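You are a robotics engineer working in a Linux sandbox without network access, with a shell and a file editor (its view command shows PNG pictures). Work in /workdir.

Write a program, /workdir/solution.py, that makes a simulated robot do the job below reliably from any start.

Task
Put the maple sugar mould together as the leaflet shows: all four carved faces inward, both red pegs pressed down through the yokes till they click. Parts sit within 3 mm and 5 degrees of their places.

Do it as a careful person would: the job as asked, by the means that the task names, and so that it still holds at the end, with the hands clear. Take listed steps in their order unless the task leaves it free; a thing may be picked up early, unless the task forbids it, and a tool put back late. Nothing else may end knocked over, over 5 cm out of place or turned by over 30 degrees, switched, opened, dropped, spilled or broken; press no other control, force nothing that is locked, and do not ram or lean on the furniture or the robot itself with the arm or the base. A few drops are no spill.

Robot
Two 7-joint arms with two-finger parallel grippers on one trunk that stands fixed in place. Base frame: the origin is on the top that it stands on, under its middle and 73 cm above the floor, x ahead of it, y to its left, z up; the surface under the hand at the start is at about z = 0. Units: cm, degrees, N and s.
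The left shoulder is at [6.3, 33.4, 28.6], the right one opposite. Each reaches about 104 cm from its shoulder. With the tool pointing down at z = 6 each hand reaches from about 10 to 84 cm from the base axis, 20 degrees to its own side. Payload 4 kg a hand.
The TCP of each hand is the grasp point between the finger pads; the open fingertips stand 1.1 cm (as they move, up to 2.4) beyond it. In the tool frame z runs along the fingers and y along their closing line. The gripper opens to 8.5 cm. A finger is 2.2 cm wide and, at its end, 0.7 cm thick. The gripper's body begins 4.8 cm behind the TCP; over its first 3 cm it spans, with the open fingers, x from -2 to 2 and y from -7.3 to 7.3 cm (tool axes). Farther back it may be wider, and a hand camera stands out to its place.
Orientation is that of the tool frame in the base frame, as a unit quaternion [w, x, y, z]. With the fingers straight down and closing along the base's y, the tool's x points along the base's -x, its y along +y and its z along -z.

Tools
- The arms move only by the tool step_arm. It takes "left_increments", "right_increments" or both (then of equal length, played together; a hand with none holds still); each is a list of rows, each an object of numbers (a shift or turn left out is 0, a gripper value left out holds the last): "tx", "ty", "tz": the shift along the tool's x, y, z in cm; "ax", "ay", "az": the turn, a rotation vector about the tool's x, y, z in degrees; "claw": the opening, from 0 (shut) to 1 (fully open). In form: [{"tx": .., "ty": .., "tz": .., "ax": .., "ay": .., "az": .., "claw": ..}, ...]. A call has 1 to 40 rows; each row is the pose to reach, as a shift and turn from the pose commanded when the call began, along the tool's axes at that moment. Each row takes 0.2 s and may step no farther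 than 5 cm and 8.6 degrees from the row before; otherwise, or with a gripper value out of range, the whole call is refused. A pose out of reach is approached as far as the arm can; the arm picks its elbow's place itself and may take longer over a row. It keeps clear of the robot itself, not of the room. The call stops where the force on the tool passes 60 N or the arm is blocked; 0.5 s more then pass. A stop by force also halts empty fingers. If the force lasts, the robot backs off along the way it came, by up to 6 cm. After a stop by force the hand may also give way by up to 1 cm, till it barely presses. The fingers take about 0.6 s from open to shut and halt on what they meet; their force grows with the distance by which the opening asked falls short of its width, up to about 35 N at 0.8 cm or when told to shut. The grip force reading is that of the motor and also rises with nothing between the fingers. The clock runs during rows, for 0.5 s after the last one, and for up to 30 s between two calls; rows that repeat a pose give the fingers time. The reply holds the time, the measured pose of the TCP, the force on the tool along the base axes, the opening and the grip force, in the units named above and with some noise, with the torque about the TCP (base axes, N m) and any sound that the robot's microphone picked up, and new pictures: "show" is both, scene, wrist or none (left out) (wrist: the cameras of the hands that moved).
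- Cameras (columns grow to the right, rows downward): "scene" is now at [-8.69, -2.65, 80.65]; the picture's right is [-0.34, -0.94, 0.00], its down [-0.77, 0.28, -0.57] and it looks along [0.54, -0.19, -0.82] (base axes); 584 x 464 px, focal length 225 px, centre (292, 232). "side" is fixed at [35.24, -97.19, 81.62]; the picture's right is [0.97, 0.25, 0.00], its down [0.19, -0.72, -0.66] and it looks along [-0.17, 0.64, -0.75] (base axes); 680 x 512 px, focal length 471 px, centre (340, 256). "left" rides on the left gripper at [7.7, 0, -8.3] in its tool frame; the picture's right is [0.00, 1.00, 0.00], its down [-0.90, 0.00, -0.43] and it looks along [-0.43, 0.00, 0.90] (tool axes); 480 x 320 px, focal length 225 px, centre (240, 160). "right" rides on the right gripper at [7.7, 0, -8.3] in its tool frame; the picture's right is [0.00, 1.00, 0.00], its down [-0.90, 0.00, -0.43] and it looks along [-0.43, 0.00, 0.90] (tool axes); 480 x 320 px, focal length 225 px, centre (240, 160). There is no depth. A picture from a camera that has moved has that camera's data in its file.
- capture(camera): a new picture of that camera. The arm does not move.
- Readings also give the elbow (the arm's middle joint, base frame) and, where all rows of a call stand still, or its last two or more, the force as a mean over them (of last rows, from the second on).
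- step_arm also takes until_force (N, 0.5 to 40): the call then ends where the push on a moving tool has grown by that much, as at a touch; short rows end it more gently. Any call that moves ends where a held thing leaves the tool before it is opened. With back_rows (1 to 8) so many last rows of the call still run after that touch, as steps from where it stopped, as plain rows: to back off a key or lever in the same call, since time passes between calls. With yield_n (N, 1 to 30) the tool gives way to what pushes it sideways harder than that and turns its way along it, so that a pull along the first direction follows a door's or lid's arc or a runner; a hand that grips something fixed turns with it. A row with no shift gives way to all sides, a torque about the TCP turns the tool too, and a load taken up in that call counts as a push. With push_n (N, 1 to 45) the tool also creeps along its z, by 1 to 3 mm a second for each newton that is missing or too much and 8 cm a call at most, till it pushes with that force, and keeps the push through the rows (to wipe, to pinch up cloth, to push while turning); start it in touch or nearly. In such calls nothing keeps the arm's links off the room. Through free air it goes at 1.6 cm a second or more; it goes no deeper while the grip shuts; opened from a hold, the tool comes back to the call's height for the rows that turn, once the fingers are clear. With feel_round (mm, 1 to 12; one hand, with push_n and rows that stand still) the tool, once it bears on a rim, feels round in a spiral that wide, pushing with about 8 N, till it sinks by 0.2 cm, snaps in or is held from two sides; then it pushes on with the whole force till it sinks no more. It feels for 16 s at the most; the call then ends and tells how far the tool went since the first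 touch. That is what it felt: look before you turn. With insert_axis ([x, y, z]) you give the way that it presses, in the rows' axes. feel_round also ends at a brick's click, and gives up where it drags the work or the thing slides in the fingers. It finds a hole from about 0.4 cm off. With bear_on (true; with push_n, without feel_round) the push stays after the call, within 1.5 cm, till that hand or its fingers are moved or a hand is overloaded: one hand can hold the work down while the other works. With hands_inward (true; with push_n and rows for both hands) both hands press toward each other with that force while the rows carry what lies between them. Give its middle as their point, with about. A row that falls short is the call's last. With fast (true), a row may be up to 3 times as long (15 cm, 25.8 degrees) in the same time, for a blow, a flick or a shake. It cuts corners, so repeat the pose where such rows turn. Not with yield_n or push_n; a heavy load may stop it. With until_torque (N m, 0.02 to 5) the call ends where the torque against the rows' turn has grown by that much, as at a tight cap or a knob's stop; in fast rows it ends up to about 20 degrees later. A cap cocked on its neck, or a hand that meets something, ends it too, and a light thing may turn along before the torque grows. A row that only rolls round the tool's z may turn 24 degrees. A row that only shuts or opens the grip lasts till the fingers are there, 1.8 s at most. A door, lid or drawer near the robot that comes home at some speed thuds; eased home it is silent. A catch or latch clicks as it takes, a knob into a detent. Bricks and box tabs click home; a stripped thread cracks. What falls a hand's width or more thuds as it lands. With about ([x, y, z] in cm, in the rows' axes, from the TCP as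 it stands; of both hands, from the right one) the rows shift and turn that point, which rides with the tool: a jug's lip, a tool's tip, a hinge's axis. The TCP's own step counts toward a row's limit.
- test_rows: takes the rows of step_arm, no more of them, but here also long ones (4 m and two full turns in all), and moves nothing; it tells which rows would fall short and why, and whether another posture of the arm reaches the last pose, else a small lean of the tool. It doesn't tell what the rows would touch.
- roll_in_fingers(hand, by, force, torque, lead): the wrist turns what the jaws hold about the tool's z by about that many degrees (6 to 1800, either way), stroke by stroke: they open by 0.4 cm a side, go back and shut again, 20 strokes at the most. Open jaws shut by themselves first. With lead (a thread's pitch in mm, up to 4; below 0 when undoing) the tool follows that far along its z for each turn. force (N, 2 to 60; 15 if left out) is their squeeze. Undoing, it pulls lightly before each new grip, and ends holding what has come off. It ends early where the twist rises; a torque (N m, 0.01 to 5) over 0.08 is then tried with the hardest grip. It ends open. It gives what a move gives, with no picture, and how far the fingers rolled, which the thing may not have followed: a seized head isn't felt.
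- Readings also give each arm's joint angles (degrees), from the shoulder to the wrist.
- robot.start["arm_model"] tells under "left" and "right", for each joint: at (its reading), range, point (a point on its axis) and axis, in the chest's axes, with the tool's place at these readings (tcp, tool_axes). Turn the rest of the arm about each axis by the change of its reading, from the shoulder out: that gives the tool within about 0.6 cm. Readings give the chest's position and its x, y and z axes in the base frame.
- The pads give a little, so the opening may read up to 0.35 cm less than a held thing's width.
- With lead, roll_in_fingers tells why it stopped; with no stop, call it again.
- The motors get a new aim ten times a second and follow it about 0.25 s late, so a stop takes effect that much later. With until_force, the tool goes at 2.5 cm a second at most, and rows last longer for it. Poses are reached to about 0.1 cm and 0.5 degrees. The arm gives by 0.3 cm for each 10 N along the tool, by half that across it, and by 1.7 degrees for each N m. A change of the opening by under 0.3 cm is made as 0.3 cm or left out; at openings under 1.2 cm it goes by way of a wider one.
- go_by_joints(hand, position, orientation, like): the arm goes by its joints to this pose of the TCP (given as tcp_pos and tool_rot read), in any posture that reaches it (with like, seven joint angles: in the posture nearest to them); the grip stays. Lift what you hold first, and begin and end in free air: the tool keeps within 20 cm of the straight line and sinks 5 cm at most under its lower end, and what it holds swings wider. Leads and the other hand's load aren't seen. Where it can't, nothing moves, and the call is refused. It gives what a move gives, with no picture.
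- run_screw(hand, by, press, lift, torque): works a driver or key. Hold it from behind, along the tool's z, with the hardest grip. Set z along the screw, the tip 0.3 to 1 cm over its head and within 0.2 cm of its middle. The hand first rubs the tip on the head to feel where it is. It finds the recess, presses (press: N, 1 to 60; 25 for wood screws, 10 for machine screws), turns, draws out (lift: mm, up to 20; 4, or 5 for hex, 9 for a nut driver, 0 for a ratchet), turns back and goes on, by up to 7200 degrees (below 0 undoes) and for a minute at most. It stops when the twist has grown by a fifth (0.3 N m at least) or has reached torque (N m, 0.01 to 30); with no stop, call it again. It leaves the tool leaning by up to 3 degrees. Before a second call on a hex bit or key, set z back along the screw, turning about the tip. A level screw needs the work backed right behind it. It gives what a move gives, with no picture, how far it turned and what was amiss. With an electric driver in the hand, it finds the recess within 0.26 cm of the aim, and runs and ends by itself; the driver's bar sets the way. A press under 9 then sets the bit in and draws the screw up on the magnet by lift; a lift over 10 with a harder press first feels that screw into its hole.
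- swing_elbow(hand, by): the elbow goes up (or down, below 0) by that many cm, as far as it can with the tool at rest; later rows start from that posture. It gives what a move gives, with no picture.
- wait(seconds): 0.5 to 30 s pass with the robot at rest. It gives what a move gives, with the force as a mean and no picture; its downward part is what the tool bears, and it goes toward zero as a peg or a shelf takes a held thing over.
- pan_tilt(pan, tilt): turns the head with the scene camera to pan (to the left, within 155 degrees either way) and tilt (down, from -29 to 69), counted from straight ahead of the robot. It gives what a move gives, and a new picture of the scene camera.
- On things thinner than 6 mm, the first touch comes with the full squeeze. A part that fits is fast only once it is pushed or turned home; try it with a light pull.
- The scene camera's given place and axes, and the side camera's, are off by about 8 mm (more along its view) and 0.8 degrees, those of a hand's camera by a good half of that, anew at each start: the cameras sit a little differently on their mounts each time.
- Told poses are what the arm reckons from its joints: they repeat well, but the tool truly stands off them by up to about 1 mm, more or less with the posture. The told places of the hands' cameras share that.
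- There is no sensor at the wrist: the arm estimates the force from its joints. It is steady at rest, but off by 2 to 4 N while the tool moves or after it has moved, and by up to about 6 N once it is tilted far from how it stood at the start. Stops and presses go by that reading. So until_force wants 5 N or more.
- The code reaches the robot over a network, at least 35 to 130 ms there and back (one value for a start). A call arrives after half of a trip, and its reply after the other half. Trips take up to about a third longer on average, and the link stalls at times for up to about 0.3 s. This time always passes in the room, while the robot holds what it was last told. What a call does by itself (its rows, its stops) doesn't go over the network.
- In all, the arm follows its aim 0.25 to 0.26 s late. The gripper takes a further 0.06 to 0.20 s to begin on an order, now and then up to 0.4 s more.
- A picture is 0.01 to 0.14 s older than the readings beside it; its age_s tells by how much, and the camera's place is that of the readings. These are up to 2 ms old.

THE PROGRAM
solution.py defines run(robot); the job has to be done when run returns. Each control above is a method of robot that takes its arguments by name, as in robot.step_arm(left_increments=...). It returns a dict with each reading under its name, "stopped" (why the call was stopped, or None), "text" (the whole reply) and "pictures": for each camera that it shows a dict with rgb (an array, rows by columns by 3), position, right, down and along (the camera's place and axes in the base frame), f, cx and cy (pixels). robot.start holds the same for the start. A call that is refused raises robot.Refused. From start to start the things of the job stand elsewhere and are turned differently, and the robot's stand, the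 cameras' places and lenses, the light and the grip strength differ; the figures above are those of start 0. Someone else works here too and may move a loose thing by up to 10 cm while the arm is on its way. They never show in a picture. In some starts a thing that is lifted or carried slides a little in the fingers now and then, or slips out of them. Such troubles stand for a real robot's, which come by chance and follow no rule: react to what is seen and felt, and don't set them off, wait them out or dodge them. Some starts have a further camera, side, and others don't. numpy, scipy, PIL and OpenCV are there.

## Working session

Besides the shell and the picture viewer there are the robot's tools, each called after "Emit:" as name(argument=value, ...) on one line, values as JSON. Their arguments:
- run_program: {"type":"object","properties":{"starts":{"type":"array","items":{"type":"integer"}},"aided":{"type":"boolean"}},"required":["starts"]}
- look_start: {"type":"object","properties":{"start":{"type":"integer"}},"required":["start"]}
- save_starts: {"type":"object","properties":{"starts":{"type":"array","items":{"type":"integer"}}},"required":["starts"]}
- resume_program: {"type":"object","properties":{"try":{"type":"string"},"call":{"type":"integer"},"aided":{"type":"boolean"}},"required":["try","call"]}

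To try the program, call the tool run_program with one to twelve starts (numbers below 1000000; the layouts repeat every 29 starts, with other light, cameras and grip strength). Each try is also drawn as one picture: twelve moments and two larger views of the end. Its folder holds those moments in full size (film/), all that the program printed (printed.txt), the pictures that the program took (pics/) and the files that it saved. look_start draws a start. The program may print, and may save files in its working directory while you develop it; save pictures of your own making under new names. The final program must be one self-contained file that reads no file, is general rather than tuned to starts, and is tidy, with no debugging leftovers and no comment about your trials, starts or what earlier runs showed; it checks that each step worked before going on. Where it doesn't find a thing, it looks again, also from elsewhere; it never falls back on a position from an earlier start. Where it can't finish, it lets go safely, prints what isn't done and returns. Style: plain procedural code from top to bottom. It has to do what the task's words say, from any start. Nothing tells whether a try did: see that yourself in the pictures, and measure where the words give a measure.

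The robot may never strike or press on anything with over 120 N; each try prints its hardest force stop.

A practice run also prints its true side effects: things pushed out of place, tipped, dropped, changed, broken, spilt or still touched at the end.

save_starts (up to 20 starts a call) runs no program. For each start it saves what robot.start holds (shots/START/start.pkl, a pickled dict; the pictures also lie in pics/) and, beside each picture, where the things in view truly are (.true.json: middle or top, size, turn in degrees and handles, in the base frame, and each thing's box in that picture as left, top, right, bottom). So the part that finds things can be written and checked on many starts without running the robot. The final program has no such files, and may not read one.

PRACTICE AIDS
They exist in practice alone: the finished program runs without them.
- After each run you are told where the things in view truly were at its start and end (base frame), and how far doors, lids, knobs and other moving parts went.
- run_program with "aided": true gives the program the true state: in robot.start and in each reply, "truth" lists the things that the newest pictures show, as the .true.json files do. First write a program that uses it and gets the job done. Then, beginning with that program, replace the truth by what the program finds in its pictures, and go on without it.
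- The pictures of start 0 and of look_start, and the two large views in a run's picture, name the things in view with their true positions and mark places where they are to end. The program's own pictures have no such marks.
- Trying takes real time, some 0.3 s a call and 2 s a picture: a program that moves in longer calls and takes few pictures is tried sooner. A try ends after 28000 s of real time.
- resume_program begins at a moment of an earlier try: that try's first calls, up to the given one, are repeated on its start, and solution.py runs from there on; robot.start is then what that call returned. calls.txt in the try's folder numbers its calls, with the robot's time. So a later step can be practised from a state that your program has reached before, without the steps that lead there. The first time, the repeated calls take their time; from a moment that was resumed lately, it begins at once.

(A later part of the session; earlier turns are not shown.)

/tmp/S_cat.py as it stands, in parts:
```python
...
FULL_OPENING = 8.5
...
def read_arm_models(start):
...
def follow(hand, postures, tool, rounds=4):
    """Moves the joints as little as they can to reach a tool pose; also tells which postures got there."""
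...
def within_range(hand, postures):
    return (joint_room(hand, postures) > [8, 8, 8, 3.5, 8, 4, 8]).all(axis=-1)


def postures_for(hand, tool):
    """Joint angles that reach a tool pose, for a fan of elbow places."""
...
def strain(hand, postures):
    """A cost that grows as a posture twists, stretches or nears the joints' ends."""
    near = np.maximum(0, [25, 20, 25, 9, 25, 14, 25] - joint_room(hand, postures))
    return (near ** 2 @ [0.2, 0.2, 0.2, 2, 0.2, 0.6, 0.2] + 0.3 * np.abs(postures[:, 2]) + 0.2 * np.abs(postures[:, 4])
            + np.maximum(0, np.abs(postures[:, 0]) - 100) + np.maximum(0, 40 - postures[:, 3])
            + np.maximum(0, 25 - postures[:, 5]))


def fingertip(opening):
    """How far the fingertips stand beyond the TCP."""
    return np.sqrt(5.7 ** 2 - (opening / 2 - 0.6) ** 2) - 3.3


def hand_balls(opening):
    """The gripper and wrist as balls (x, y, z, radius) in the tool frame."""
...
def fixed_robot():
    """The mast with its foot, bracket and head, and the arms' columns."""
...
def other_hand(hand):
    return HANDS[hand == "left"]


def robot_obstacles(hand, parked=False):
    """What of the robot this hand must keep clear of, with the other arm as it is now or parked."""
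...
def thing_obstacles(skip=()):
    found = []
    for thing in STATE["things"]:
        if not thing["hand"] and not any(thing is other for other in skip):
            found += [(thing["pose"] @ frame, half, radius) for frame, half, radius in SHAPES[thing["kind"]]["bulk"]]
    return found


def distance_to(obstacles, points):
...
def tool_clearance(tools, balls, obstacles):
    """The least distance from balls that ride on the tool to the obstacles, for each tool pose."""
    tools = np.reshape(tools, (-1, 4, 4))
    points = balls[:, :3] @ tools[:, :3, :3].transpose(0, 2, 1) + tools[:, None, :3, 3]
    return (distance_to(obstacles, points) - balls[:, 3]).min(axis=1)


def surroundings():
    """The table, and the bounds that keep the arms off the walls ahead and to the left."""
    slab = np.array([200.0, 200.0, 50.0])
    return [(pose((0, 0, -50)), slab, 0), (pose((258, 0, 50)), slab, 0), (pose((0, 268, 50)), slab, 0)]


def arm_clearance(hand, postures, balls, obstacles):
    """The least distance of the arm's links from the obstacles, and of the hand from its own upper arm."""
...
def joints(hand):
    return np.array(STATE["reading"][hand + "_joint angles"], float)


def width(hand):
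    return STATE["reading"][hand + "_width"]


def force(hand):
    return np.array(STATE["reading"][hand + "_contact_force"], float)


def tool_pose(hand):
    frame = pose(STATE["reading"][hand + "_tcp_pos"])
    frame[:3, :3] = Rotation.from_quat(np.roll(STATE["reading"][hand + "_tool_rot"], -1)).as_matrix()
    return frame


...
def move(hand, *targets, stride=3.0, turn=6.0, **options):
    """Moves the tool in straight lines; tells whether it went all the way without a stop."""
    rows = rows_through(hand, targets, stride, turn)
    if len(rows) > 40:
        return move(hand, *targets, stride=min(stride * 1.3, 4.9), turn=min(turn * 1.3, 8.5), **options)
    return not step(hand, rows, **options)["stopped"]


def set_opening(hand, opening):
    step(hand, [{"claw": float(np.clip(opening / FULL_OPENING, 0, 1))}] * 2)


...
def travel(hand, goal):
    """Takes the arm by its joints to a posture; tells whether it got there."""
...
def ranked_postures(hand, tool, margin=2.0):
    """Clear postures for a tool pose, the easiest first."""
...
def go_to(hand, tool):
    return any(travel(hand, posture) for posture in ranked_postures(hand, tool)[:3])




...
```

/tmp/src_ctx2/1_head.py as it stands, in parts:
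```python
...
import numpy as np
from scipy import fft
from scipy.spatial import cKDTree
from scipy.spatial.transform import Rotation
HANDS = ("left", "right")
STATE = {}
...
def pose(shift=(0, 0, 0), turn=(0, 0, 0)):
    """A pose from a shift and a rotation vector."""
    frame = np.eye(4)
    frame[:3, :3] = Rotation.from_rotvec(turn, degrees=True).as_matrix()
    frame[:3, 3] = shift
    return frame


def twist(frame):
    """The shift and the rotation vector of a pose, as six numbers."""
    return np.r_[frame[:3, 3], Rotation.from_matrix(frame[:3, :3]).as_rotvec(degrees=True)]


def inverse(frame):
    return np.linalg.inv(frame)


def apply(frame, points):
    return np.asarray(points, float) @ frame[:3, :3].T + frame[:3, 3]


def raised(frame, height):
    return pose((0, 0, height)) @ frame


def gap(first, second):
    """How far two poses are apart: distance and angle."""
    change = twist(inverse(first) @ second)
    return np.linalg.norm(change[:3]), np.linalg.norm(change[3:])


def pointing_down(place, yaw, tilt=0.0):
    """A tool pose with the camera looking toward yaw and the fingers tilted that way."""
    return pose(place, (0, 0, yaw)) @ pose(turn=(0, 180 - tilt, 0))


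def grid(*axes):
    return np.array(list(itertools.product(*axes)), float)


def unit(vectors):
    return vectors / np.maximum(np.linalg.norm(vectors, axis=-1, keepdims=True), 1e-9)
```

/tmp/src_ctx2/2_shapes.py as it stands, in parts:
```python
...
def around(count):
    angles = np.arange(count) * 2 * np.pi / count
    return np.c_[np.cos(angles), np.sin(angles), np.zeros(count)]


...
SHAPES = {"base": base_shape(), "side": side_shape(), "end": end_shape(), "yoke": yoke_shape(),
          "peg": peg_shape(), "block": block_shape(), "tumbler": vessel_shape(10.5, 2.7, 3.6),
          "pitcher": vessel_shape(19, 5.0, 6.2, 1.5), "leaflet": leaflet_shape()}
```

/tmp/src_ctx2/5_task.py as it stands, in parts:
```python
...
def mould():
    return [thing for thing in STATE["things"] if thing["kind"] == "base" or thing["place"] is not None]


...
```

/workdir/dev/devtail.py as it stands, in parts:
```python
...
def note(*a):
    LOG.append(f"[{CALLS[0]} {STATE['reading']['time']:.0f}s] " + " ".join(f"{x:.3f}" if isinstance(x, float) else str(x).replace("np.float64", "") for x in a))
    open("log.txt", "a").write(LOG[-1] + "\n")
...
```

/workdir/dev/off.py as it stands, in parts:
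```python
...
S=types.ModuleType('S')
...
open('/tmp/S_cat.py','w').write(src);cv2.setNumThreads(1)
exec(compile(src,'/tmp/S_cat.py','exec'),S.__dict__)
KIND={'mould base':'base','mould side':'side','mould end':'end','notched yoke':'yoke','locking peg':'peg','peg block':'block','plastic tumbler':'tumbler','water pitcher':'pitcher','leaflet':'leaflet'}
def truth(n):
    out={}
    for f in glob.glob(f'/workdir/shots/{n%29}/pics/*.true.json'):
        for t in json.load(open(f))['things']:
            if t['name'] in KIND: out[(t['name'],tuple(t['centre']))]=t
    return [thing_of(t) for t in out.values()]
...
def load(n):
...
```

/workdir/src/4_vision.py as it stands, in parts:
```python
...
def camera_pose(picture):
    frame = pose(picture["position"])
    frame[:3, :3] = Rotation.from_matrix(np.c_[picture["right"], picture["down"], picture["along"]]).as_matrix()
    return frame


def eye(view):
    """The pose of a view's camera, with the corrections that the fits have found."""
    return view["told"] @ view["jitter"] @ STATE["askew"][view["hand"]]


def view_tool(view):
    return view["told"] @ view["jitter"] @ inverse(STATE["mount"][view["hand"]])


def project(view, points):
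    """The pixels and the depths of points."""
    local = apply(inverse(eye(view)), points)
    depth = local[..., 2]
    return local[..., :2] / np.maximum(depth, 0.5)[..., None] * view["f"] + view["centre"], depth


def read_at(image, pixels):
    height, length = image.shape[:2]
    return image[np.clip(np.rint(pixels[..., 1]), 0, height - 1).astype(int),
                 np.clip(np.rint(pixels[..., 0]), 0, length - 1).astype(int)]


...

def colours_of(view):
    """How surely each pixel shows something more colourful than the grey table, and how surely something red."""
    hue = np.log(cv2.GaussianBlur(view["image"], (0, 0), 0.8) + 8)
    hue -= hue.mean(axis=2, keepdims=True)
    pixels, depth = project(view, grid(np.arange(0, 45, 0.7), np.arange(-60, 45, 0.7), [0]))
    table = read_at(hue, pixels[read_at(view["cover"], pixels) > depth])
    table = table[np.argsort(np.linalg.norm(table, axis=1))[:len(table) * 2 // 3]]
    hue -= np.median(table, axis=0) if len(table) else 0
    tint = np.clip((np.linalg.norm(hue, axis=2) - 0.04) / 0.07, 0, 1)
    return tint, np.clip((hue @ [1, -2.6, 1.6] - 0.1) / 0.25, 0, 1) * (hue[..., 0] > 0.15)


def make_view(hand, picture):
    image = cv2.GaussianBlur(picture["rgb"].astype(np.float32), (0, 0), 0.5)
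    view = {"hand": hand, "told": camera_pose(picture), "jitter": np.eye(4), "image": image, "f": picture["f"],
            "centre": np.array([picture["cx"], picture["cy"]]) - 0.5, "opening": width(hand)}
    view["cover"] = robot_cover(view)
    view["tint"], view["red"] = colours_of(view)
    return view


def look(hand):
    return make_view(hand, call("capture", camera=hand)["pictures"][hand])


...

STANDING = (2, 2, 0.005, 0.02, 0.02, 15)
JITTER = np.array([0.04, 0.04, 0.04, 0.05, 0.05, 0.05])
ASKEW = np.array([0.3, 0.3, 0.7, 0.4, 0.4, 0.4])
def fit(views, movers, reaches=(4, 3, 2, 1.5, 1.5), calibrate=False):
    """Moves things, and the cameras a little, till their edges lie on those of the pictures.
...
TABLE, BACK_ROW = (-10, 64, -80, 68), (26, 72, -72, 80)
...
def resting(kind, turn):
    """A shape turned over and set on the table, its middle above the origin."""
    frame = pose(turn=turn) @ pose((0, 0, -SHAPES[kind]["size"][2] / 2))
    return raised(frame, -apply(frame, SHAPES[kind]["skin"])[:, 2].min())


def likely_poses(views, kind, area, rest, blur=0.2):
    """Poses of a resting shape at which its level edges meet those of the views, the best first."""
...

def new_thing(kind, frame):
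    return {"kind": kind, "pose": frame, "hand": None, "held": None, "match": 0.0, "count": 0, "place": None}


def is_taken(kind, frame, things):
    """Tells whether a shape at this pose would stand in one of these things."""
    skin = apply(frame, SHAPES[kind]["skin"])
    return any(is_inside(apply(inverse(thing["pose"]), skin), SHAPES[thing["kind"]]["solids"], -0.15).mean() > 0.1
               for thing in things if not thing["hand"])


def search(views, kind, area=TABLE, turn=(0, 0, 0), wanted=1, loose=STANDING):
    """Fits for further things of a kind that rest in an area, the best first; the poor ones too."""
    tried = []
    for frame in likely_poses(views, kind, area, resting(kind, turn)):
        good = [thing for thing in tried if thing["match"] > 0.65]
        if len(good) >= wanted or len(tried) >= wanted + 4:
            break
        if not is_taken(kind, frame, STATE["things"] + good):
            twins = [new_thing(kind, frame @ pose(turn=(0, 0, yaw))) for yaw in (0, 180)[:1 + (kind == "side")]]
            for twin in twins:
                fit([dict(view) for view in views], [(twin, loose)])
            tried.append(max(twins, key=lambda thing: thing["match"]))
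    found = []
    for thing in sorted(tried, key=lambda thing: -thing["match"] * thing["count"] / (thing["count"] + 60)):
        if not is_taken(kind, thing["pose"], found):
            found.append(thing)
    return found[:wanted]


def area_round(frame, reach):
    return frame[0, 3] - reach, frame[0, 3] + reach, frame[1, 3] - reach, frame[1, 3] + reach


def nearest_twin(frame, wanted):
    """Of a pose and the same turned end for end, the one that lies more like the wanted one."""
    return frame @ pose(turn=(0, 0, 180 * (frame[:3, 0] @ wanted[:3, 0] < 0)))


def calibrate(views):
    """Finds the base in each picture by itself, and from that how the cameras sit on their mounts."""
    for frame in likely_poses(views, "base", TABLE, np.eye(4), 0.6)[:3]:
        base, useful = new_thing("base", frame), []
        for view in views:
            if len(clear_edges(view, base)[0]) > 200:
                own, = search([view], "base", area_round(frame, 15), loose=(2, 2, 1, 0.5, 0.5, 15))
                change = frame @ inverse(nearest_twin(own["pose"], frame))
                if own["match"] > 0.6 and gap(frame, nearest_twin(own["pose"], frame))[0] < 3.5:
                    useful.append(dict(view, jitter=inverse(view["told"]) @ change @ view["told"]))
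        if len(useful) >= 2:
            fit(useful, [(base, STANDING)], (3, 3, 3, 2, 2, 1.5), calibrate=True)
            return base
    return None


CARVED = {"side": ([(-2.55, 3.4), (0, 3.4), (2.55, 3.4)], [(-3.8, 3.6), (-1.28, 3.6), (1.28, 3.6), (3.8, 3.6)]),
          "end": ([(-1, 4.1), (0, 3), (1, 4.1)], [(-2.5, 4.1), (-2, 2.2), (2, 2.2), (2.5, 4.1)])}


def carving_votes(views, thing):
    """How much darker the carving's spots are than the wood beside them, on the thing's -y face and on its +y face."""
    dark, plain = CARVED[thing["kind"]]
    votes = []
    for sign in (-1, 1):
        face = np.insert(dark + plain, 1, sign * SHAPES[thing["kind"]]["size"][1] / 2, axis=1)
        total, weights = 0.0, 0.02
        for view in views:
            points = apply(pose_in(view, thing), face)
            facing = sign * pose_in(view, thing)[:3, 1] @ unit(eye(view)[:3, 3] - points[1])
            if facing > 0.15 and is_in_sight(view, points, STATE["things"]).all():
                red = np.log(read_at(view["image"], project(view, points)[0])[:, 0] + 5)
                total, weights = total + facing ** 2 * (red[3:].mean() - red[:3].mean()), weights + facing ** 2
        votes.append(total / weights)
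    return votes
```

View /tmp/a.png

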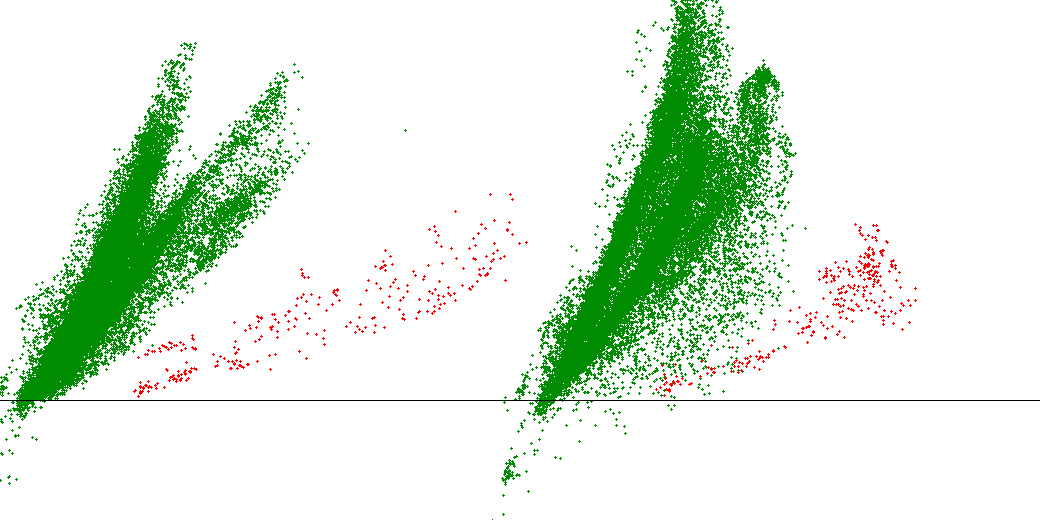

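```bash
cd /workdir && python3 - <<'EOF'
p='/workdir/src/4_vision.py'; s=open(p).read()
old=s[s.index('def colours_of(view):'):s.index('def make_view(')]
new='''def colours_of(view):
    """How surely each pixel shows something more colourful than the grey table, and how surely something red."""
    smooth = cv2.GaussianBlur(view["image"], (0, 0), 0.8)
    hue = np.log(smooth + 8)
    hue -= hue.mean(axis=2, keepdims=True)
    pixels, depth = project(view, grid(np.arange(0, 45, 0.7), np.arange(-60, 45, 0.7), [0]))
    table = read_at(hue, pixels[read_at(view["cover"], pixels) > depth])
    table = table[np.argsort(np.linalg.norm(table, axis=1))[:len(table) * 2 // 3]]
    grey = np.median(table, axis=0) if len(table) else 0
    tint = (np.linalg.norm(hue - grey, axis=2) - 0.04) / 0.07
    red = np.minimum(*(((smooth / np.exp(grey)) @ mix - 8) / 16 for mix in ([1, -3, 2], [1, -1, 0])))
    return np.clip(tint, 0, 1), np.clip(red, 0, 1)


'''
s=s.replace(old,new)
s=s.replace('''def new_thing(kind, frame):
    return {"kind": kind, "pose": frame, "hand": None, "held": None, "match": 0.0, "count": 0, "place": None}
''','''def new_thing(kind, frame):
    """A thing stands at its pose, or is held by a hand; once it sits in the mould, it has a place."""
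    return {"kind": kind, "pose": frame, "hand": None, "held": None, "match": 0.0, "count": 0, "place": None,
            "faced": kind not in CARVED, "clicked": False}
''')
old=s[s.index('def search(views'):s.index('def area_round')]
new='''def best_of(things, wanted):
    """The best fits that leave room for each other."""
    found = []
    for thing in sorted(things, key=lambda thing: -thing["match"] * thing["count"] / (thing["count"] + 60)):
        if not is_taken(thing["kind"], thing["pose"], found):
            found.append(thing)
    return found[:wanted]


def fitted(views, kind, frame, loose, reaches=(4, 3, 2, 1.5, 1.5)):
    """A new thing, fitted from a guess of its pose; a side is tried both ways round."""
    things = [new_thing(kind, frame @ pose(turn=(0, 0, yaw))) for yaw in (0, 180)[:1 + (kind == "side")]]
    for thing in things:
        fit([dict(view) for view in views], [(thing, loose)], reaches)
    return max(things, key=lambda thing: thing["match"])


def search(views, kind, area=TABLE, turn=(0, 0, 0), wanted=1, loose=STANDING):
    """Fits for further things of a kind that rest in an area, the best first; the poor ones too."""
    tried = []
    for frame in likely_poses(views, kind, area, resting(kind, turn)):
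        good = [thing for thing in tried if thing["match"] > 0.65]
        if len(good) >= wanted or len(tried) >= wanted + 4:
            break
        if not is_taken(kind, frame, STATE["things"] + good):
            tried.append(fitted(views, kind, frame, loose))
    return best_of(tried, wanted)


'''
s=s.replace(old,new)
s=s.replace('''STANDING = (2, 2, 0.005, 0.02, 0.02, 15)
''','''STANDING, ANYHOW = (2, 2, 0.005, 0.02, 0.02, 15), (0.7, 0.7, 0.7, 7, 7, 7)
''')
s=s.replace('''            fit(useful, [(base, STANDING)], (3, 3, 3, 2, 2, 1.5), calibrate=True)
            return base
    return None
''','''            fit(useful, [(base, STANDING)], (3, 3, 3, 2, 2, 1.5), calibrate=True)
            if base["match"] > 0.6:
                return base
            STATE["askew"] = {hand: np.eye(4) for hand in HANDS}
    return None


def red_heads(views):
    """Points at which many views show something small and red, the surest first."""
    spots = np.moveaxis(np.mgrid[TABLE[0]:TABLE[1]:0.6, TABLE[2]:TABLE[3]:0.6, 1:14:0.6], 0, 3).astype(np.float32)
    total, count = 0, 1.5
    for view in views:
        pixels, depth = project(view, spots)
        seen = read_at(view["cover"], pixels) > np.maximum(depth, 0)
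        total, count = total + seen * read_at(view["red"], pixels), count + seen
    share = ndimage.gaussian_filter(total / count, 0.8)
    score = share - 3 * ndimage.uniform_filter(share, (11, 11, 1))
    heads = []
    for cell in np.argwhere((score > 0.08) & (score == ndimage.maximum_filter(score, 5))):
        near = tuple(slice(max(0, index - 2), index + 3) for index in cell)
        middle = np.average(spots[near].reshape(-1, 3), axis=0, weights=share[near].ravel() ** 4)
        heads.append((score[tuple(cell)], middle))
    return [middle for _, middle in sorted(heads, key=lambda head: -head[0])]


def peg_pose(head, way):
    """The pose of a peg whose shaft points that way from the middle of its head; its y is level."""
    yaw, lean = np.degrees([np.arctan2(-way[1], -way[0]), np.arccos(np.clip(-way[2], -1, 1))])
    return pose(head, (0, 0, yaw)) @ pose(turn=(0, lean, 0)) @ pose((0, 0, -HEAD))


def fallen_peg(views, head):
    """The peg that has this head, going by where a thin stripe leads away from it."""
    ways = np.concatenate([around(72) * np.cos(rise) + [0, 0, np.sin(rise)] for rise in np.radians(range(-85, 90, 5))])
    ways = ways[head[2] + HEAD * ways[:, 2] > -0.3]
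    points, ways = head + ways[:, None] * np.arange(2, 8.1, 1.0)[:, None], ways[:, None]
    score = 0
    for view in views:
        beside = 0.7 * unit(np.cross(ways, points - eye(view)[:3, 3]))
        middle, left, right = (read_at(view["image"], project(view, points + k * beside)[0]) for k in (0, 1, -1))
        stripe = np.sqrt(np.clip(((middle - left) * (middle - right)).sum(axis=2), 0, 1600))
        pixels, depth = project(view, points)
        score = score + (stripe * read_at(view["tint"], pixels) * (read_at(view["cover"], pixels) > depth)).sum(axis=1)
    peg, = best_of([fitted(views, "peg", peg_pose(head, way), ANYHOW) for way in ways[np.argsort(-score)[:4], 0]], 1)
    peg["pose"] = peg_pose(apply(peg["pose"], (0, 0, HEAD)), -peg["pose"][:3, 2])
    return peg
''')
open(p,'w').write(s)
p='/workdir/src/1_head.py'; s=open(p).read()
s=s.replace('from scipy import fft\n','from scipy import fft, ndimage\n')
open(p,'w').write(s)
p='/workdir/src/2_shapes.py'; s=open(p).read()
s+='''HEAD = 8.6

# Where the parts belong, in the base's own frame and in the order of the work.
PLACES = {"side": [pose((0, 3.4, 1.4)), pose((0, -3.4, 1.4), (0, 0, 180))],
          "end": [pose((5, 0, 2.2), (0, 0, -90)), pose((-5, 0, 2.2), (0, 0, 90))],
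          "yoke": [pose((x, 0, 6), (0, 0, 90)) for x in (7.5, -7.5)],
          "peg": [pose((x, 0, 1.3)) for x in (7.5, -7.5)]}
'''
open(p,'w').write(s)
EOF
rm src/5_task.py
cat > src/5_look.py <<'EOF'


# ---------------------------------------------------------------- looking round

SURVEY = [(36, 10, 0, 15), (16, 10, 20, 0), (26, 20, 90, 0), (30, 10, 180, -5), (34, 48, 180, -5), (22, 8, -90, -5),
          (26, 50, -90, -12), (34, 42, -15, 12)]
HIGH = 35
LOOSE = {"side": 2, "block": 1, "end": 2, "yoke": 2}
BYSTANDERS = {"tumbler": 3, "pitcher": 1, "leaflet": 1}
# The turns that bring a part from upright to how it may lie after a fall.
FALLEN = {"side": [(90, 0, 0), (180, 0, 0)], "end": [(90, 0, 0), (0, 90, 0)],
          "yoke": [(90, 0, 0), (180, 0, 0), (0, 90, 0)], "block": []}
NUDGED, SEATED = (0.3, 0.3, 0.005, 0.02, 0.02, 2), (0.05, 0.05, 0.01, 0.1, 0.1, 0.25)


def of_kind(*kinds):
    return [thing for thing in STATE["things"] if thing["kind"] in kinds]


def loose_ones(*kinds):
    return [thing for thing in of_kind(*kinds) if thing["place"] is None and not thing["hand"]]


def placed_parts():
    return [thing for thing in STATE["things"] if thing["place"] is not None]


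def held_parts():
    return [thing for thing in STATE["things"] if thing["hand"]]


def forget(things):
    STATE["things"] = [thing for thing in STATE["things"] if not any(thing is other for other in things)]


def base_pose():
    return of_kind("base")[0]["pose"]


def free_places(kind):
    return [place for place in PLACES[kind] if not any(part["place"] is place for part in placed_parts())]


def high_pose(hand, x, y, yaw, tilt):
    """A pose high above the table, given for the left hand and mirrored for the right one."""
    mirror = 1 if hand == "left" else -1
    return pointing_down((x, mirror * y, HIGH), mirror * yaw, tilt)


def park(hand):
    return np.abs(joints(hand) - STATE["park"][hand]).max() < 3 or travel(hand, STATE["park"][hand])


def get_ready(robot):
    STATE.update(robot=robot, reading=robot.start, things=[], askew={hand: np.eye(4) for hand in HANDS},
                 mount={}, park={}, doubted=[], shunned=[], spot=None)
    read_arm_models(robot.start)
    for hand in HANDS:
        STATE["mount"][hand] = inverse(tool_pose(hand)) @ camera_pose(robot.start["pictures"][hand])
        postures = postures_for(hand, high_pose(hand, 30, 50, -15, 0))
        STATE["park"][hand] = postures[strain(hand, postures).argmin()]
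        move(hand, raised(tool_pose(hand), max(0, HIGH - tool_pose(hand)[2, 3])))


def survey():
    """Pictures of the whole table from both hands."""
    views = []
    for hand in HANDS:
        park(other_hand(hand))
        mounts = []
        for place in SURVEY:
            if go_to(hand, high_pose(hand, *place)):
                if width(hand) < FULL_OPENING - 1 and not any(part["hand"] == hand for part in held_parts()):
                    set_opening(hand, FULL_OPENING)
                views.append(look(hand))
                mounts.append(twist(inverse(tool_pose(hand)) @ views[-1]["told"]))
        if mounts and not STATE["things"]:
            STATE["mount"][hand] = pose(*np.mean(mounts, axis=0).reshape(2, 3))
    return views


def look_at(hand, point, yaw, distance, slant):
    """A list with one picture of a point from that far off, looking about toward yaw; empty if there is no way."""
    options = []
    for turn, lean in itertools.product((0, -30, 30), (0, -15, 15)):
        tool = pointing_down((0, 0, 0), yaw + turn, slant + lean - 25)
        camera = tool @ STATE["mount"][hand]
        tool[:3, 3] = point - distance * camera[:3, 2] - camera[:3, 3]
        postures = ranked_postures(hand, tool, 3.0)[:1]
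        options += [(strain(hand, postures)[0] + abs(lean) + 0.2 * abs(turn)
                     + 0.1 * np.abs(posture - joints(hand)).sum(), posture) for posture in postures]
    for _, posture in sorted(options, key=lambda option: option[0])[:3]:
        if park(other_hand(hand)) and travel(hand, posture):
            return [look(hand)]
    return []


def look_round(point, distance=31, hands=HANDS):
    """Close pictures of a point from all round."""
    start = STATE["random"].uniform(0, 120) if "random" in STATE else 0
    return [view for k, hand in enumerate(hands) for yaw in (0, 120, 240)
            for view in look_at(hand, point, start + yaw + 60 * k, distance, 30)]


def hands_near(point):
    """Both hands, the nearer one first."""
    return HANDS if point[1] > 0 else HANDS[::-1]


def find_carving(thing, views=()):
    """Turns a part's pose end for end if need be, so that its carved face looks along its -y."""
    views, face = list(views), thing["pose"][:3, 1]
    middle = apply(thing["pose"], (0, 0, 3.5))
    votes = carving_votes(views, thing)
    if abs(face[2]) > 0.6:
        votes = votes if max(votes) > 0.3 else [face[2], -face[2]]
    else:
        for distance, sign in itertools.product((36, 46), (1, -1)):
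            if max(votes) > 0.45 and min(votes) < 0.2:
                break
            yaw, hands = np.degrees(np.arctan2(sign * face[1], sign * face[0])), hands_near(middle)
            close = look_at(hands[0], middle, yaw, distance, 40) or look_at(hands[1], middle, yaw, distance, 40)
            fit(close, [(thing, NUDGED)])
            views += close
            votes = carving_votes(views, thing)
        thing["faced"] = abs(votes[1] - votes[0]) > 0.15
    note("carving", thing["kind"], np.array(votes), len(views))
    if votes[1] > votes[0]:
        thing["pose"] = thing["pose"] @ pose(turn=(0, 0, 180))


def fit_mould(views):
    """Fits the base, and the parts that sit in it, to pictures."""
    base, = of_kind("base")
    for spread, reaches in ((None, (5, 4, 3, 2, 1.5)), (SEATED, (3, 2, 1.5))):
        for part in placed_parts():
            part["pose"] = base["pose"] @ part["place"] @ pose((0, 0, 0.45 * (part["kind"] == "peg" and not part["clicked"])))
        fit(views, [(base, NUDGED)] + [(part, spread) for part in placed_parts() if spread], reaches)


def is_seated(kind, frame, place, slack=0.25):
    """Tells whether a part at this pose sits at a place of the mould."""
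    seat = base_pose() @ place
    if kind == "peg":
        x, y, z = apply(inverse(seat) @ frame, (0, 0, HEAD))
        return np.hypot(x, y) < 0.5 and z < HEAD + 1.3
    distance, angle = gap(seat, nearest_twin(frame, seat))
    return distance < slack and angle < 10 * slack


def refind_mould(views):
    """Follows the base if it was moved, and drops the parts that no longer sit in it."""
    base, = of_kind("base")
    fit_mould(views)
    if base["match"] < 0.6:
        known = STATE["things"]
        STATE["things"] = held_parts()
        found = search(views, "base", area_round(base["pose"], 25), wanted=2)
        STATE["things"] = known
        fits = [(base["match"], base["pose"])]
        for other in found:
            base["pose"] = nearest_twin(other["pose"], fits[0][1])
            fit_mould(views)
            fits.append((base["match"], base["pose"]))
        base["pose"] = max(fits, key=lambda entry: entry[0])[1]
        fit_mould(views)
    for part in placed_parts():
        if part["kind"] != "peg":
            fit(views, [(part, ANYHOW)])
            note("seated?", part["kind"], twist(inverse(base["pose"] @ part["place"]) @ part["pose"]), part["match"], part["count"])
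            if part["count"] > 60 and not (part["match"] > 0.45 and is_seated(part["kind"], part["pose"], part["place"])):
                part["place"] = None


def refind_loose(views, kind):
    """Finds the loose things of a kind afresh: where they were, upright, fallen over, or fallen into the mould."""
    guesses = loose_ones(kind)
    forget(guesses)
    wanted = LOOSE[kind] - len(of_kind(kind))

    def is_enough():
        return sum(thing["match"] > 0.7 for thing in best_of(guesses, wanted)) >= wanted

    if not is_enough():
        guesses += search(views, kind, wanted=wanted)
    if not is_enough() and STATE["spot"] is not None:
        for turn in FALLEN[kind]:
            guesses += search(views, kind, turn=turn, wanted=wanted)
        for place in free_places(kind) if kind in PLACES else []:
            guesses.append(fitted(views, kind, base_pose() @ place, ANYHOW))
    note("found", kind, [(round(t["match"], 2), int(t["count"]), twist(t["pose"]).round(1).tolist()) for t in best_of(guesses, wanted + 1)])
    STATE["things"] += [thing for thing in best_of(guesses, wanted) if thing["match"] > 0.5]


def refind_pegs(views):
    """Finds the pegs by their red heads: in the mould, in their block, or fallen."""
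    clicked = [peg["place"] for peg in of_kind("peg") if peg["clicked"]]
    forget([peg for peg in of_kind("peg") if not peg["hand"]])
    holes = [base_pose() @ place for place in PLACES["peg"]]
    holes += [block["pose"] @ pose((x, 0, 0.6)) for block in of_kind("block") for x in (-2.5, 2.5)]
    bystanders = thing_obstacles(of_kind("base", *LOOSE))
    for head in red_heads(views):
        if len(of_kind("peg")) < 2 and distance_to(bystanders, head) > 0.5:
            hole = min(holes, key=lambda hole: np.linalg.norm(hole[:2, 3] - head[:2]))
            if np.linalg.norm(hole[:2, 3] - head[:2]) < 0.7 and head[2] > 8:
                rise = head[2] - hole[2, 3] - HEAD
                peg = new_thing("peg", raised(hole, rise if rise > 0.7 else 0))
            else:
                peg = fallen_peg(views, head)
                if peg["match"] < 0.35:
                    continue
            note("found peg", head, twist(peg["pose"]), peg["match"])
            STATE["things"].append(peg)
    for peg in of_kind("peg"):
        peg["clicked"] = any(is_seated("peg", peg["pose"], place) for place in clicked) and not peg["hand"]


def take_stock(views):
    """Brings all that is known into line with these pictures."""
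    first = STATE["spot"] is None
    refind_mould(views)
    for thing in loose_ones(*LOOSE, *BYSTANDERS):
        fit([dict(view) for view in views], [(thing, STANDING)])
    forget([thing for thing in loose_ones(*LOOSE, "tumbler") if thing["match"] < 0.4])
    for kind in LOOSE:
        refind_loose(views, kind)
        fit(views, [(thing, NUDGED) for thing in loose_ones("base", *LOOSE)], calibrate=first)
    for kind, count in BYSTANDERS.items():
        if len(of_kind(kind)) < count:
            STATE["things"] += search(views, kind, BACK_ROW, wanted=count - len(of_kind(kind)))
    refind_pegs(views)
    for kind in PLACES:
        for part, place in itertools.product(loose_ones(kind), free_places(kind)):
            if is_seated(kind, part["pose"], place):
                part.update(place=place, faced=True)


def find_everything():
    """Looks over the table, then closely at the base and at the spot of the last trouble; tells whether there is a base."""
    views = survey()
    if not of_kind("base"):
        base = calibrate(views)
        if base is None:
            return False
        STATE["things"].append(base)
    take_stock(views)
    views += look_round(base_pose()[:3, 3])
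    if STATE["spot"] is not None and np.linalg.norm(STATE["spot"] - base_pose()[:3, 3]) > 12:
        views += look_round(STATE["spot"], hands=hands_near(STATE["spot"])[:1])
    take_stock(views)
    for thing in loose_ones(*CARVED):
        find_carving(thing, views)
    return True


def is_as_known(things, least):
    """Tells whether the last fit met these things, as far as it saw them. No pose is doubted twice."""
    for thing in things:
        if thing["count"] > 60 and thing["match"] < least \
                and all(gap(thing["pose"], frame)[0] > 0.5 for frame in STATE["doubted"]):
            note("DOUBT", thing["kind"], thing["match"], thing["count"])
            STATE["doubted"].append(thing["pose"])
            return False
    return True
EOF
cat > src/6_plan.py <<'EOF'


# ---------------------------------------------------------------- planning a move

# Where the pads may take each part: a point, the part's axis along which the fingers close, and a cost.
HOLDS = {"side": [((0, 0, 4.6), 1, 0), ((2.6, 0, 4.6), 1, 25), ((-2.6, 0, 4.6), 1, 25),
                  ((0, 0.7, 3.3), 2, 0), ((0, -0.7, 3.3), 2, 0)],
         "end": [((0, 0, 5.7), 1, 0), ((0, 0, 4), 1, 20), ((0, 0.75, 3.6), 0, 0), ((0, -0.75, 3.6), 0, 0)],
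         "yoke": [((4.3, 0, 2.8), 1, 0), ((-4.3, 0, 2.8), 1, 0), ((5.45, 0, 1.5), 1, 10), ((-5.45, 0, 1.5), 1, 10),
                  ((0, 0, 1.5), 1, 0), ((0, 0.45, 1.5), 2, 0), ((0, -0.45, 1.5), 2, 0)],
         "peg": [((0, 0, HEAD), 1, 0), ((0.45, 0, HEAD), 1, 10), ((-0.45, 0, HEAD), 1, 10)]}
# The turns from upright in which a part may be set down to be taken anew.
STAGED = {"side": [(0, 0, 0), (0, 90, 0), (0, -90, 0)], "end": [(0, 0, 0), (0, 90, 0), (0, -90, 0)],
          "yoke": [(0, 0, 0), (0, 90, 0)], "peg": [(0, 85.5, 0)]}
CARRY = 12.5
PEG_LET_GO = 0.6


def all_grips(kind):
    """Ways to hold a part: a hand, the tool's pose in the part's frame, the part's width there, and a cost."""
    found = []
    for (point, axis, cost), angle, flip in itertools.product(HOLDS[kind], range(-180, 180, 15), (0, 180)):
        thickness = SHAPES[kind]["size"][axis]
        across = pose(turn=((0, 0, 90), (0, 0, 0), (90, 0, 0))[axis])
        tool = pose(point) @ across @ pose(turn=(0, angle, 0)) @ pointing_down((0, 0, fingertip(thickness) - 0.7), flip)
        if tool_clearance(tool, hand_balls(thickness + 1), SHAPES[kind]["bulk"])[0] > 0.3:
            found += [{"hand": hand, "tool": tool, "width": thickness, "cost": cost, "stops": []} for hand in HANDS]
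    return found


def twins(kind, frame):
    """The poses in which a part looks the same."""
    count = {"yoke": 2, "peg": 12}.get(kind, 1)
    return [frame @ pose(turn=(0, 0, 360 * k / count)) for k in range(count)]


def lean_cost(tool):
    """A hand should point down, and its fingers have to close about level."""
    lean = np.degrees(np.arccos(np.clip(-tool[2, 2], -1, 1)))
    return 0.7 * lean + 8 * (lean > 5) + 100 * abs(tool[2, 1]) if lean < 66 and abs(tool[2, 1]) < 0.45 else np.inf


def lowest(kind, frame):
    return apply(frame, SHAPES[kind]["skin"])[:, 2].min()


def access(hand, tool, balls, near, rise, margin):
    """What it costs to come straight down to a tool pose, and the posture to come down from."""
    far = robot_obstacles(hand, parked=True) + surroundings()[1:]
    line = [raised(tool, rise * share) for share in np.linspace(0, 1, 9) ** 2]
    room = tool_clearance(line, balls, near).min()
    if room < margin or tool_clearance(line, balls, far).min() < 0.5:
        return np.inf, None
    postures, costs = postures_for(hand, tool), 0
    for stop in (line[0], line[5], line[7], line[8]):
        if not len(postures):
            return np.inf, None
        postures, fine = follow(hand, postures, stop, 5)
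        fine &= within_range(hand, postures) & (arm_clearance(hand, postures, balls, near + far) > 1)
        postures, costs = postures[fine], np.maximum(costs, strain(hand, postures))[fine]
    if not len(postures):
        return np.inf, None
    failures = sum(hand == other and np.less(gap(tool, failed), (1, 5)).all() for other, failed in STATE["shunned"])
    return costs.min() + 40 * max(0, margin + 0.7 - room) + 40 * failures ** 2, postures[costs.argmin()]


def reachable(thing, grips, frames, in_mould=False, most=999):
    """The grips that can hold a thing at one of these poses, the cheapest first.

    Each gets one more stop: the thing's pose there, the posture above it, and how far above that is.
    """
    near, table = thing_obstacles([thing]), surroundings()[:1]
    rise = max(6.5, CARRY - lowest(thing["kind"], frames[0]))
    play, margin = (0.7, 0.03) if in_mould else (1.6, 0.3)
    leans = [[lean_cost(frame @ grip["tool"]) for frame in frames] for grip in grips]
    found = []
    for grip, costs in sorted(zip(grips, leans), key=lambda pair: pair[0]["cost"] + min(pair[1])):
        options = []
        for frame, lean in zip(frames, costs):
            tool = frame @ grip["tool"]
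            if lean < np.inf and tool_clearance(tool, hand_balls(grip["width"]), table)[0] > 0.1:
                cost, posture = access(grip["hand"], tool, hand_balls(grip["width"] + play), near + table * 0, rise, margin)
                options += [(grip["cost"] + lean + cost, (frame, posture, rise))] * (posture is not None)
        if options:
            cost, stop = min(options, key=lambda option: option[0])
            found.append(dict(grip, cost=cost, stops=grip["stops"] + [stop]))
        if len(found) >= most:
            break
    return sorted(found, key=lambda grip: grip["cost"])


def goals(kind, place):
    """The poses at which a part is let go in a place of the mould."""
    return twins(kind, raised(base_pose() @ place, PEG_LET_GO * (kind == "peg")))


def free_poses(thing, rest):
    """Poses of a resting part on bare spots of the table, the roomiest and most central first."""
    spots = grid((20, 26, 32, 38), range(-48, 49, 6), [0])
    obstacles = thing_obstacles([thing]) + fixed_robot()
    room = distance_to(obstacles, spots + [0, 0, 1])
    chosen = []
    for spot in spots[np.argsort(0.1 * np.linalg.norm(spots - [30, 0, 0], axis=1) - np.minimum(room, 13))]:
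        if len(chosen) < 10 and all(np.linalg.norm(spot - other) > 9 for other in chosen):
            chosen.append(spot)
    frames = [pose(spot, (0, 0, yaw)) @ rest for spot in chosen for yaw in range(0, 360, 30)]
    return [frame for frame in frames if distance_to(obstacles, apply(frame, SHAPES[thing["kind"]]["skin"])).min() > 2.5]


def move_by_stage(thing, takes, places):
    """A move to a free spot from which the part can be taken to the mould, or at least stands better."""
    kind = thing["kind"]
    gives = [grip for place in places for grip in reachable(thing, all_grips(kind), goals(kind, place), True)]
    makeshift = None
    for turn in STAGED[kind]:
        options = []
        for frame in free_poses(thing, resting(kind, turn)):
            for first in reachable(thing, takes, twins(kind, frame), most=2)[:1]:
                if thing["pose"][2, 2] < 0.9 and (not makeshift or first["cost"] < makeshift["cost"] - 20):
                    makeshift = first
                options += [(first["cost"] + second["cost"], first)
                            for second in reachable(thing, gives, twins(kind, frame), most=2)[:1]]
            if len(options) >= 12:
                break
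        if options:
            return min(options, key=lambda option: option[0])[1]
    return makeshift


def plan_move(kind):
    """The next move for a part of this kind: the part, the grip with its stops, and the place or None for a free spot."""
    parts, places = held_parts() or loose_ones(kind), free_places(kind)
    takes = [[{"hand": part["hand"], "tool": inverse(part["held"]), "width": part["width"], "cost": 0, "stops": []}]
             if part["hand"] else reachable(part, all_grips(kind), twins(kind, part["pose"])) for part in parts]
    direct = {(i, j): grip for i, j in itertools.product(range(len(parts)), range(len(places))) if parts[i]["kind"] == kind
              for grip in reachable(parts[i], takes[i], goals(kind, places[j]), True, 8)[:1]}
    if direct:
        i, j = min(direct, key=lambda pair: 1.1 * direct[pair]["cost"]
                   + direct.get((1 - pair[0], 1 - pair[1]), {"cost": 400})["cost"])
        return parts[i], direct[i, j], places[j]
    for part, grips in zip(parts, takes):
        grip = move_by_stage(part, grips, free_places(part["kind"]))
        if grip:
            return part, grip, None
    return None
EOF
cat > src/7_work.py <<'EOF'


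# ---------------------------------------------------------------- taking a part

FIRM, SLID = (0.06, 0.04, 0.06, 0.1, 0.2, 0.2), (1, 0.04, 1, 0.1, 10, 0.2)


def true_tool(view, wanted):
    """The pose to ask for so that the tool comes to the wanted one, going by what a fit made of this view."""
    return tool_pose(view["hand"]) @ inverse(view_tool(view)) @ wanted


def step_down_to(hand, target):
    """The arm ignores very small changes of its aim, so each aim is reached from a little above."""
    return move(hand, raised(target, 0.4), target, stride=1.5)


def come_above(hand, posture):
    return park(other_hand(hand)) and travel(hand, posture)


def check_around(view):
    """Tells whether the loose things in a picture still stand where they did."""
    things = [thing for thing in loose_ones(*LOOSE, "tumbler") if np.linalg.norm(thing["pose"][:3, 3] - eye(view)[:3, 3]) < 42]
    before = [thing["pose"] for thing in things]
    fit([dict(view)], [(thing, NUDGED) for thing in things], (4, 3, 2))
    for thing, frame in zip(things, before):
        thing["pose"] = frame
    note("around", [(t["kind"], round(t["match"], 2), int(t["count"])) for t in things if t["count"] > 60])
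    return is_as_known(things, 0.25)


def refit(view, thing):
    """Brings a loose part's pose up to date; tells whether it is still about where it was."""
    before = thing["pose"]
    fit([view], [(thing, NUDGED)], (6, 4, 3, 2, 1.5))
    note("refit", thing["kind"], twist(inverse(before) @ thing["pose"]), thing["match"], thing["count"])
    return thing["match"] > 0.35 and is_as_known([thing], 0.45 if thing["kind"] == "peg" else 0.6)


def is_held(thing):
    return width(thing["hand"]) > thing["width"] - 0.6


def pick(thing, grip):
    """Takes a part and lifts it clear of everything; tells whether it is in the hand."""
    hand, (thing["pose"], posture, rise) = grip["hand"], grip["stops"][0]
    set_opening(hand, grip["width"] + 1.6)
    if not come_above(hand, posture):
        return False
    view = look(hand)
    if not (refit(view, thing) and check_around(view)):
        return False
    for height in (4, 0):
        target = true_tool(view, raised(thing["pose"] @ grip["tool"], height))
        if not move(hand, raised(target, 1.5), target, stride=0.6, until_force=10):
            return False
        view = look(hand)
        if not refit(view, thing) and (height or thing["match"] < 0.2):
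            return False
    set_opening(hand, 0)
    off = twist(inverse(view_tool(view)) @ thing["pose"] @ grip["tool"])
    note("picked", off, width(hand))
    if abs(width(hand) - grip["width"]) > 0.45:
        set_opening(hand, grip["width"] + 1.6)
        return False
    held = pose(off[:3] * [1, 0, 1], off[3:] * [0, 1, 0]) @ inverse(grip["tool"])
    thing.update(hand=hand, gripped=held, held=held, width=grip["width"])
    start = tool_pose(hand)
    move(hand, raised(start, 3), stride=0.6) and move(hand, raised(start, rise), stride=1.5)
    return is_held(thing)


def fit_held(view, thing):
    """Finds how a part sits in the fingers, where it may have slid or turned."""
    pads = pose((0, 0, fingertip(thing["width"]) - 0.7))

    def fit_from(x, z, angle, spread):
        thing["held"] = pads @ pose((x, 0, z), (0, angle, 0)) @ inverse(pads) @ thing["gripped"]
        fit([view], [(thing, spread)], (6, 4, 3, 2, 1.5))
        return thing["match"] * thing["count"] / (thing["count"] + 30), thing["match"], thing["held"]

    firm, fits = fit_from(0, 0, 0, FIRM), [fit_from(0, 0, 0, SLID)]
    if max(firm[1], fits[0][1]) < (0.6 if thing["kind"] == "peg" else 0.78):
        fits += [fit_from(*start, SLID) for start in grid((-0.4, 0, 0.4), (-0.4, 0, 0.4, 0.8, 1.2), range(-15, 16, 5))]
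    slid = max(fits, key=lambda entry: entry[0])
    note("held", twist(firm[2] @ inverse(thing["gripped"])), firm[1], twist(slid[2] @ inverse(thing["gripped"])), slid[1], len(fits))
    if slid[0] > firm[0] + 0.05 or not np.less(gap(slid[2], firm[2]), (0.15, 1)).all() and slid[0] > firm[0]:
        thing["gripped"] = firm = slid[2]
        note("SLID")
    else:
        firm = firm[2]
    thing["held"] = firm


def let_go(thing, play, rise):
    """Opens the fingers a little and takes the hand straight up."""
    hand = thing["hand"]
    thing.update(pose=tool_pose(hand) @ thing["held"], hand=None)
    set_opening(hand, thing["width"] + play)
    start = tool_pose(hand)
    return move(hand, raised(start, 2.5), stride=0.6) and move(hand, raised(start, rise), stride=1.5)


def put_down(thing, grip):
    """Sets a held part on the table; tells whether it stands there as meant."""
    hand, (frame, posture, rise) = thing["hand"], grip["stops"][-1]
    if not (come_above(hand, posture) and is_held(thing)):
        return False
    view = look(hand)
    fit_held(view, thing)
    if not check_around(view):
        return False
    target = frame @ inverse(thing["held"])
    if not (move(hand, raised(target, 1), stride=1, until_force=8) and is_held(thing)):
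        return False
    move(hand, raised(target, -0.2), stride=0.1, until_force=6)
    note("put down", tool_pose(hand)[2, 3] - target[2, 3])
    if not is_held(thing) or tool_pose(hand)[2, 3] > target[2, 3] + 0.6:
        return False
    let_go(thing, 1.6, rise)
    thing["pose"] = frame
    return refit(look(hand), thing)


# ---------------------------------------------------------------- putting a part in its place

# How high above its place a part first has to fit between the others.
ENTRY = {"side": 0.8, "end": 5.8, "yoke": 1.0, "peg": 7.7}
# Shifts of the aim, along the part's x and y, for one try after another.
TRIES = [(0, 0), (0, 0), (0.08, 0), (-0.08, 0), (0, 0.08), (0, -0.08), (0.1, 0.1), (-0.1, -0.1), (0.1, -0.1),
         (-0.1, 0.1), (0.17, 0), (-0.17, 0)]


def seat_for(kind, goal):
    """Where a part has to enter, going by how the parts that take it stand."""
    if kind == "side":
        return goal
    if kind == "peg":
        holes = [apply(yoke["pose"], (0, 0, 3)) for yoke in of_kind("yoke")]
        hole = min(holes, key=lambda hole: np.linalg.norm(hole - goal[:3, 3]))
        return pose((*(hole - goal[:3, 3])[:2], 0)) @ goal
    slots = []
    for side in of_kind("side"):
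        along = apply(inverse(base_pose() @ side["place"]), goal[:3, 3])[0]
        slots.append(apply(inverse(goal) @ side["pose"], (along, 0, 6.6)))
    (x, y, _), (length, skew, _) = (slots[0] + slots[1]) / 2, slots[0] - slots[1]
    return goal @ pose((x, y, 0), (0, 0, np.degrees(np.arctan(skew / length))))


def look_at_work(thing):
    """A picture, with the mould and the held part fitted to it; None if either is no longer there."""
    if not is_held(thing):
        return None
    view = look(thing["hand"])
    fit_held(view, thing)
    fit_mould([view])
    note("mould", [(round(t["match"], 2), int(t["count"])) for t in of_kind("base") + placed_parts()])
    others = [part for part in placed_parts() if part["kind"] != "peg"]
    return view if is_as_known(of_kind("base"), 0.5) and is_as_known(others, 0.25) else None


def put_in(thing, grip, place):
    """Lowers a held part into its place and lets go; tells whether it sits there."""
    hand, kind, (goal, posture, rise) = thing["hand"], thing["kind"], grip["stops"][-1]
    goal = inverse(base_pose()) @ goal
    entry = ENTRY[kind] - PEG_LET_GO * (kind == "peg")
    view = come_above(hand, posture) and look_at_work(thing)
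    for number, shift in enumerate(TRIES):
        for height in (1.6, 0.9)[number > 0:] + (0.5,):
            if not view:
                return False
            wanted = seat_for(kind, base_pose() @ goal) @ pose((*shift, entry + height))
            note("miss", twist(inverse(view_tool(view) @ thing["held"]) @ wanted))
            target = true_tool(view, wanted @ inverse(thing["held"]))
            view = step_down_to(hand, target) and (look_at_work(thing) if height > 0.5 else view)
        start = tool_pose(hand)
        note("last", twist(inverse(start @ thing["held"]) @ target @ thing["held"]))
        if view and move(hand, raised(start, -1.0), stride=0.1, until_force=7):
            move(hand, raised(start, -0.6 - entry), stride=0.25, until_force=8)
        view = look_at_work(thing)
        if not view:
            return False
        off = twist(inverse(base_pose() @ goal) @ view_tool(view) @ thing["held"])
        note("down", number, off, force(hand))
        if off[2] < 0.25 and np.abs(off[3:5]).max() < 3:
            break
        view = move(hand, raised(start, 1.2), stride=0.5) and look_at_work(thing)
    else:
        return False
    let_go(thing, 0.7, rise)
    thing["place"] = place
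    view = look(hand)
    fit_mould([view])
    if kind == "peg":
        return True
    fit([view], [(thing, (0.3, 0.3, 0.3, 3, 3, 3))])
    note("placed", twist(inverse(base_pose() @ place) @ thing["pose"]), thing["match"], thing["count"])
    return thing["match"] > 0.5 and is_seated(kind, thing["pose"], place, 0.3)


def pressing_tools(top):
    """Tool poses that set the lowest edge of the shut fingertips on a point, the most upright first."""
    for tilt, yaw in itertools.product((0, 15, -15, 30, -30), range(0, 360, 30)):
        yield pointing_down(top, yaw, tilt) @ pose((-1.0 * np.sign(tilt), 0, -fingertip(0)))


def press(peg):
    """Presses a peg down with the shut fingertips; tells whether it has clicked home."""
    options = []
    top = apply(base_pose() @ peg["place"], (0, 0, 9.5))
    for tool, hand in itertools.product(pressing_tools(top), HANDS):
        cost, posture = access(hand, tool, hand_balls(0), thing_obstacles([peg]), 7, 0.2)
        options += [(cost + lean_cost(tool) + 0.05 * np.abs(posture - joints(hand)).sum(), hand, tool, posture)
                    for _ in range(posture is not None)]
    if not options:
        return False
    _, hand, tool, posture = min(options, key=lambda option: option[0])
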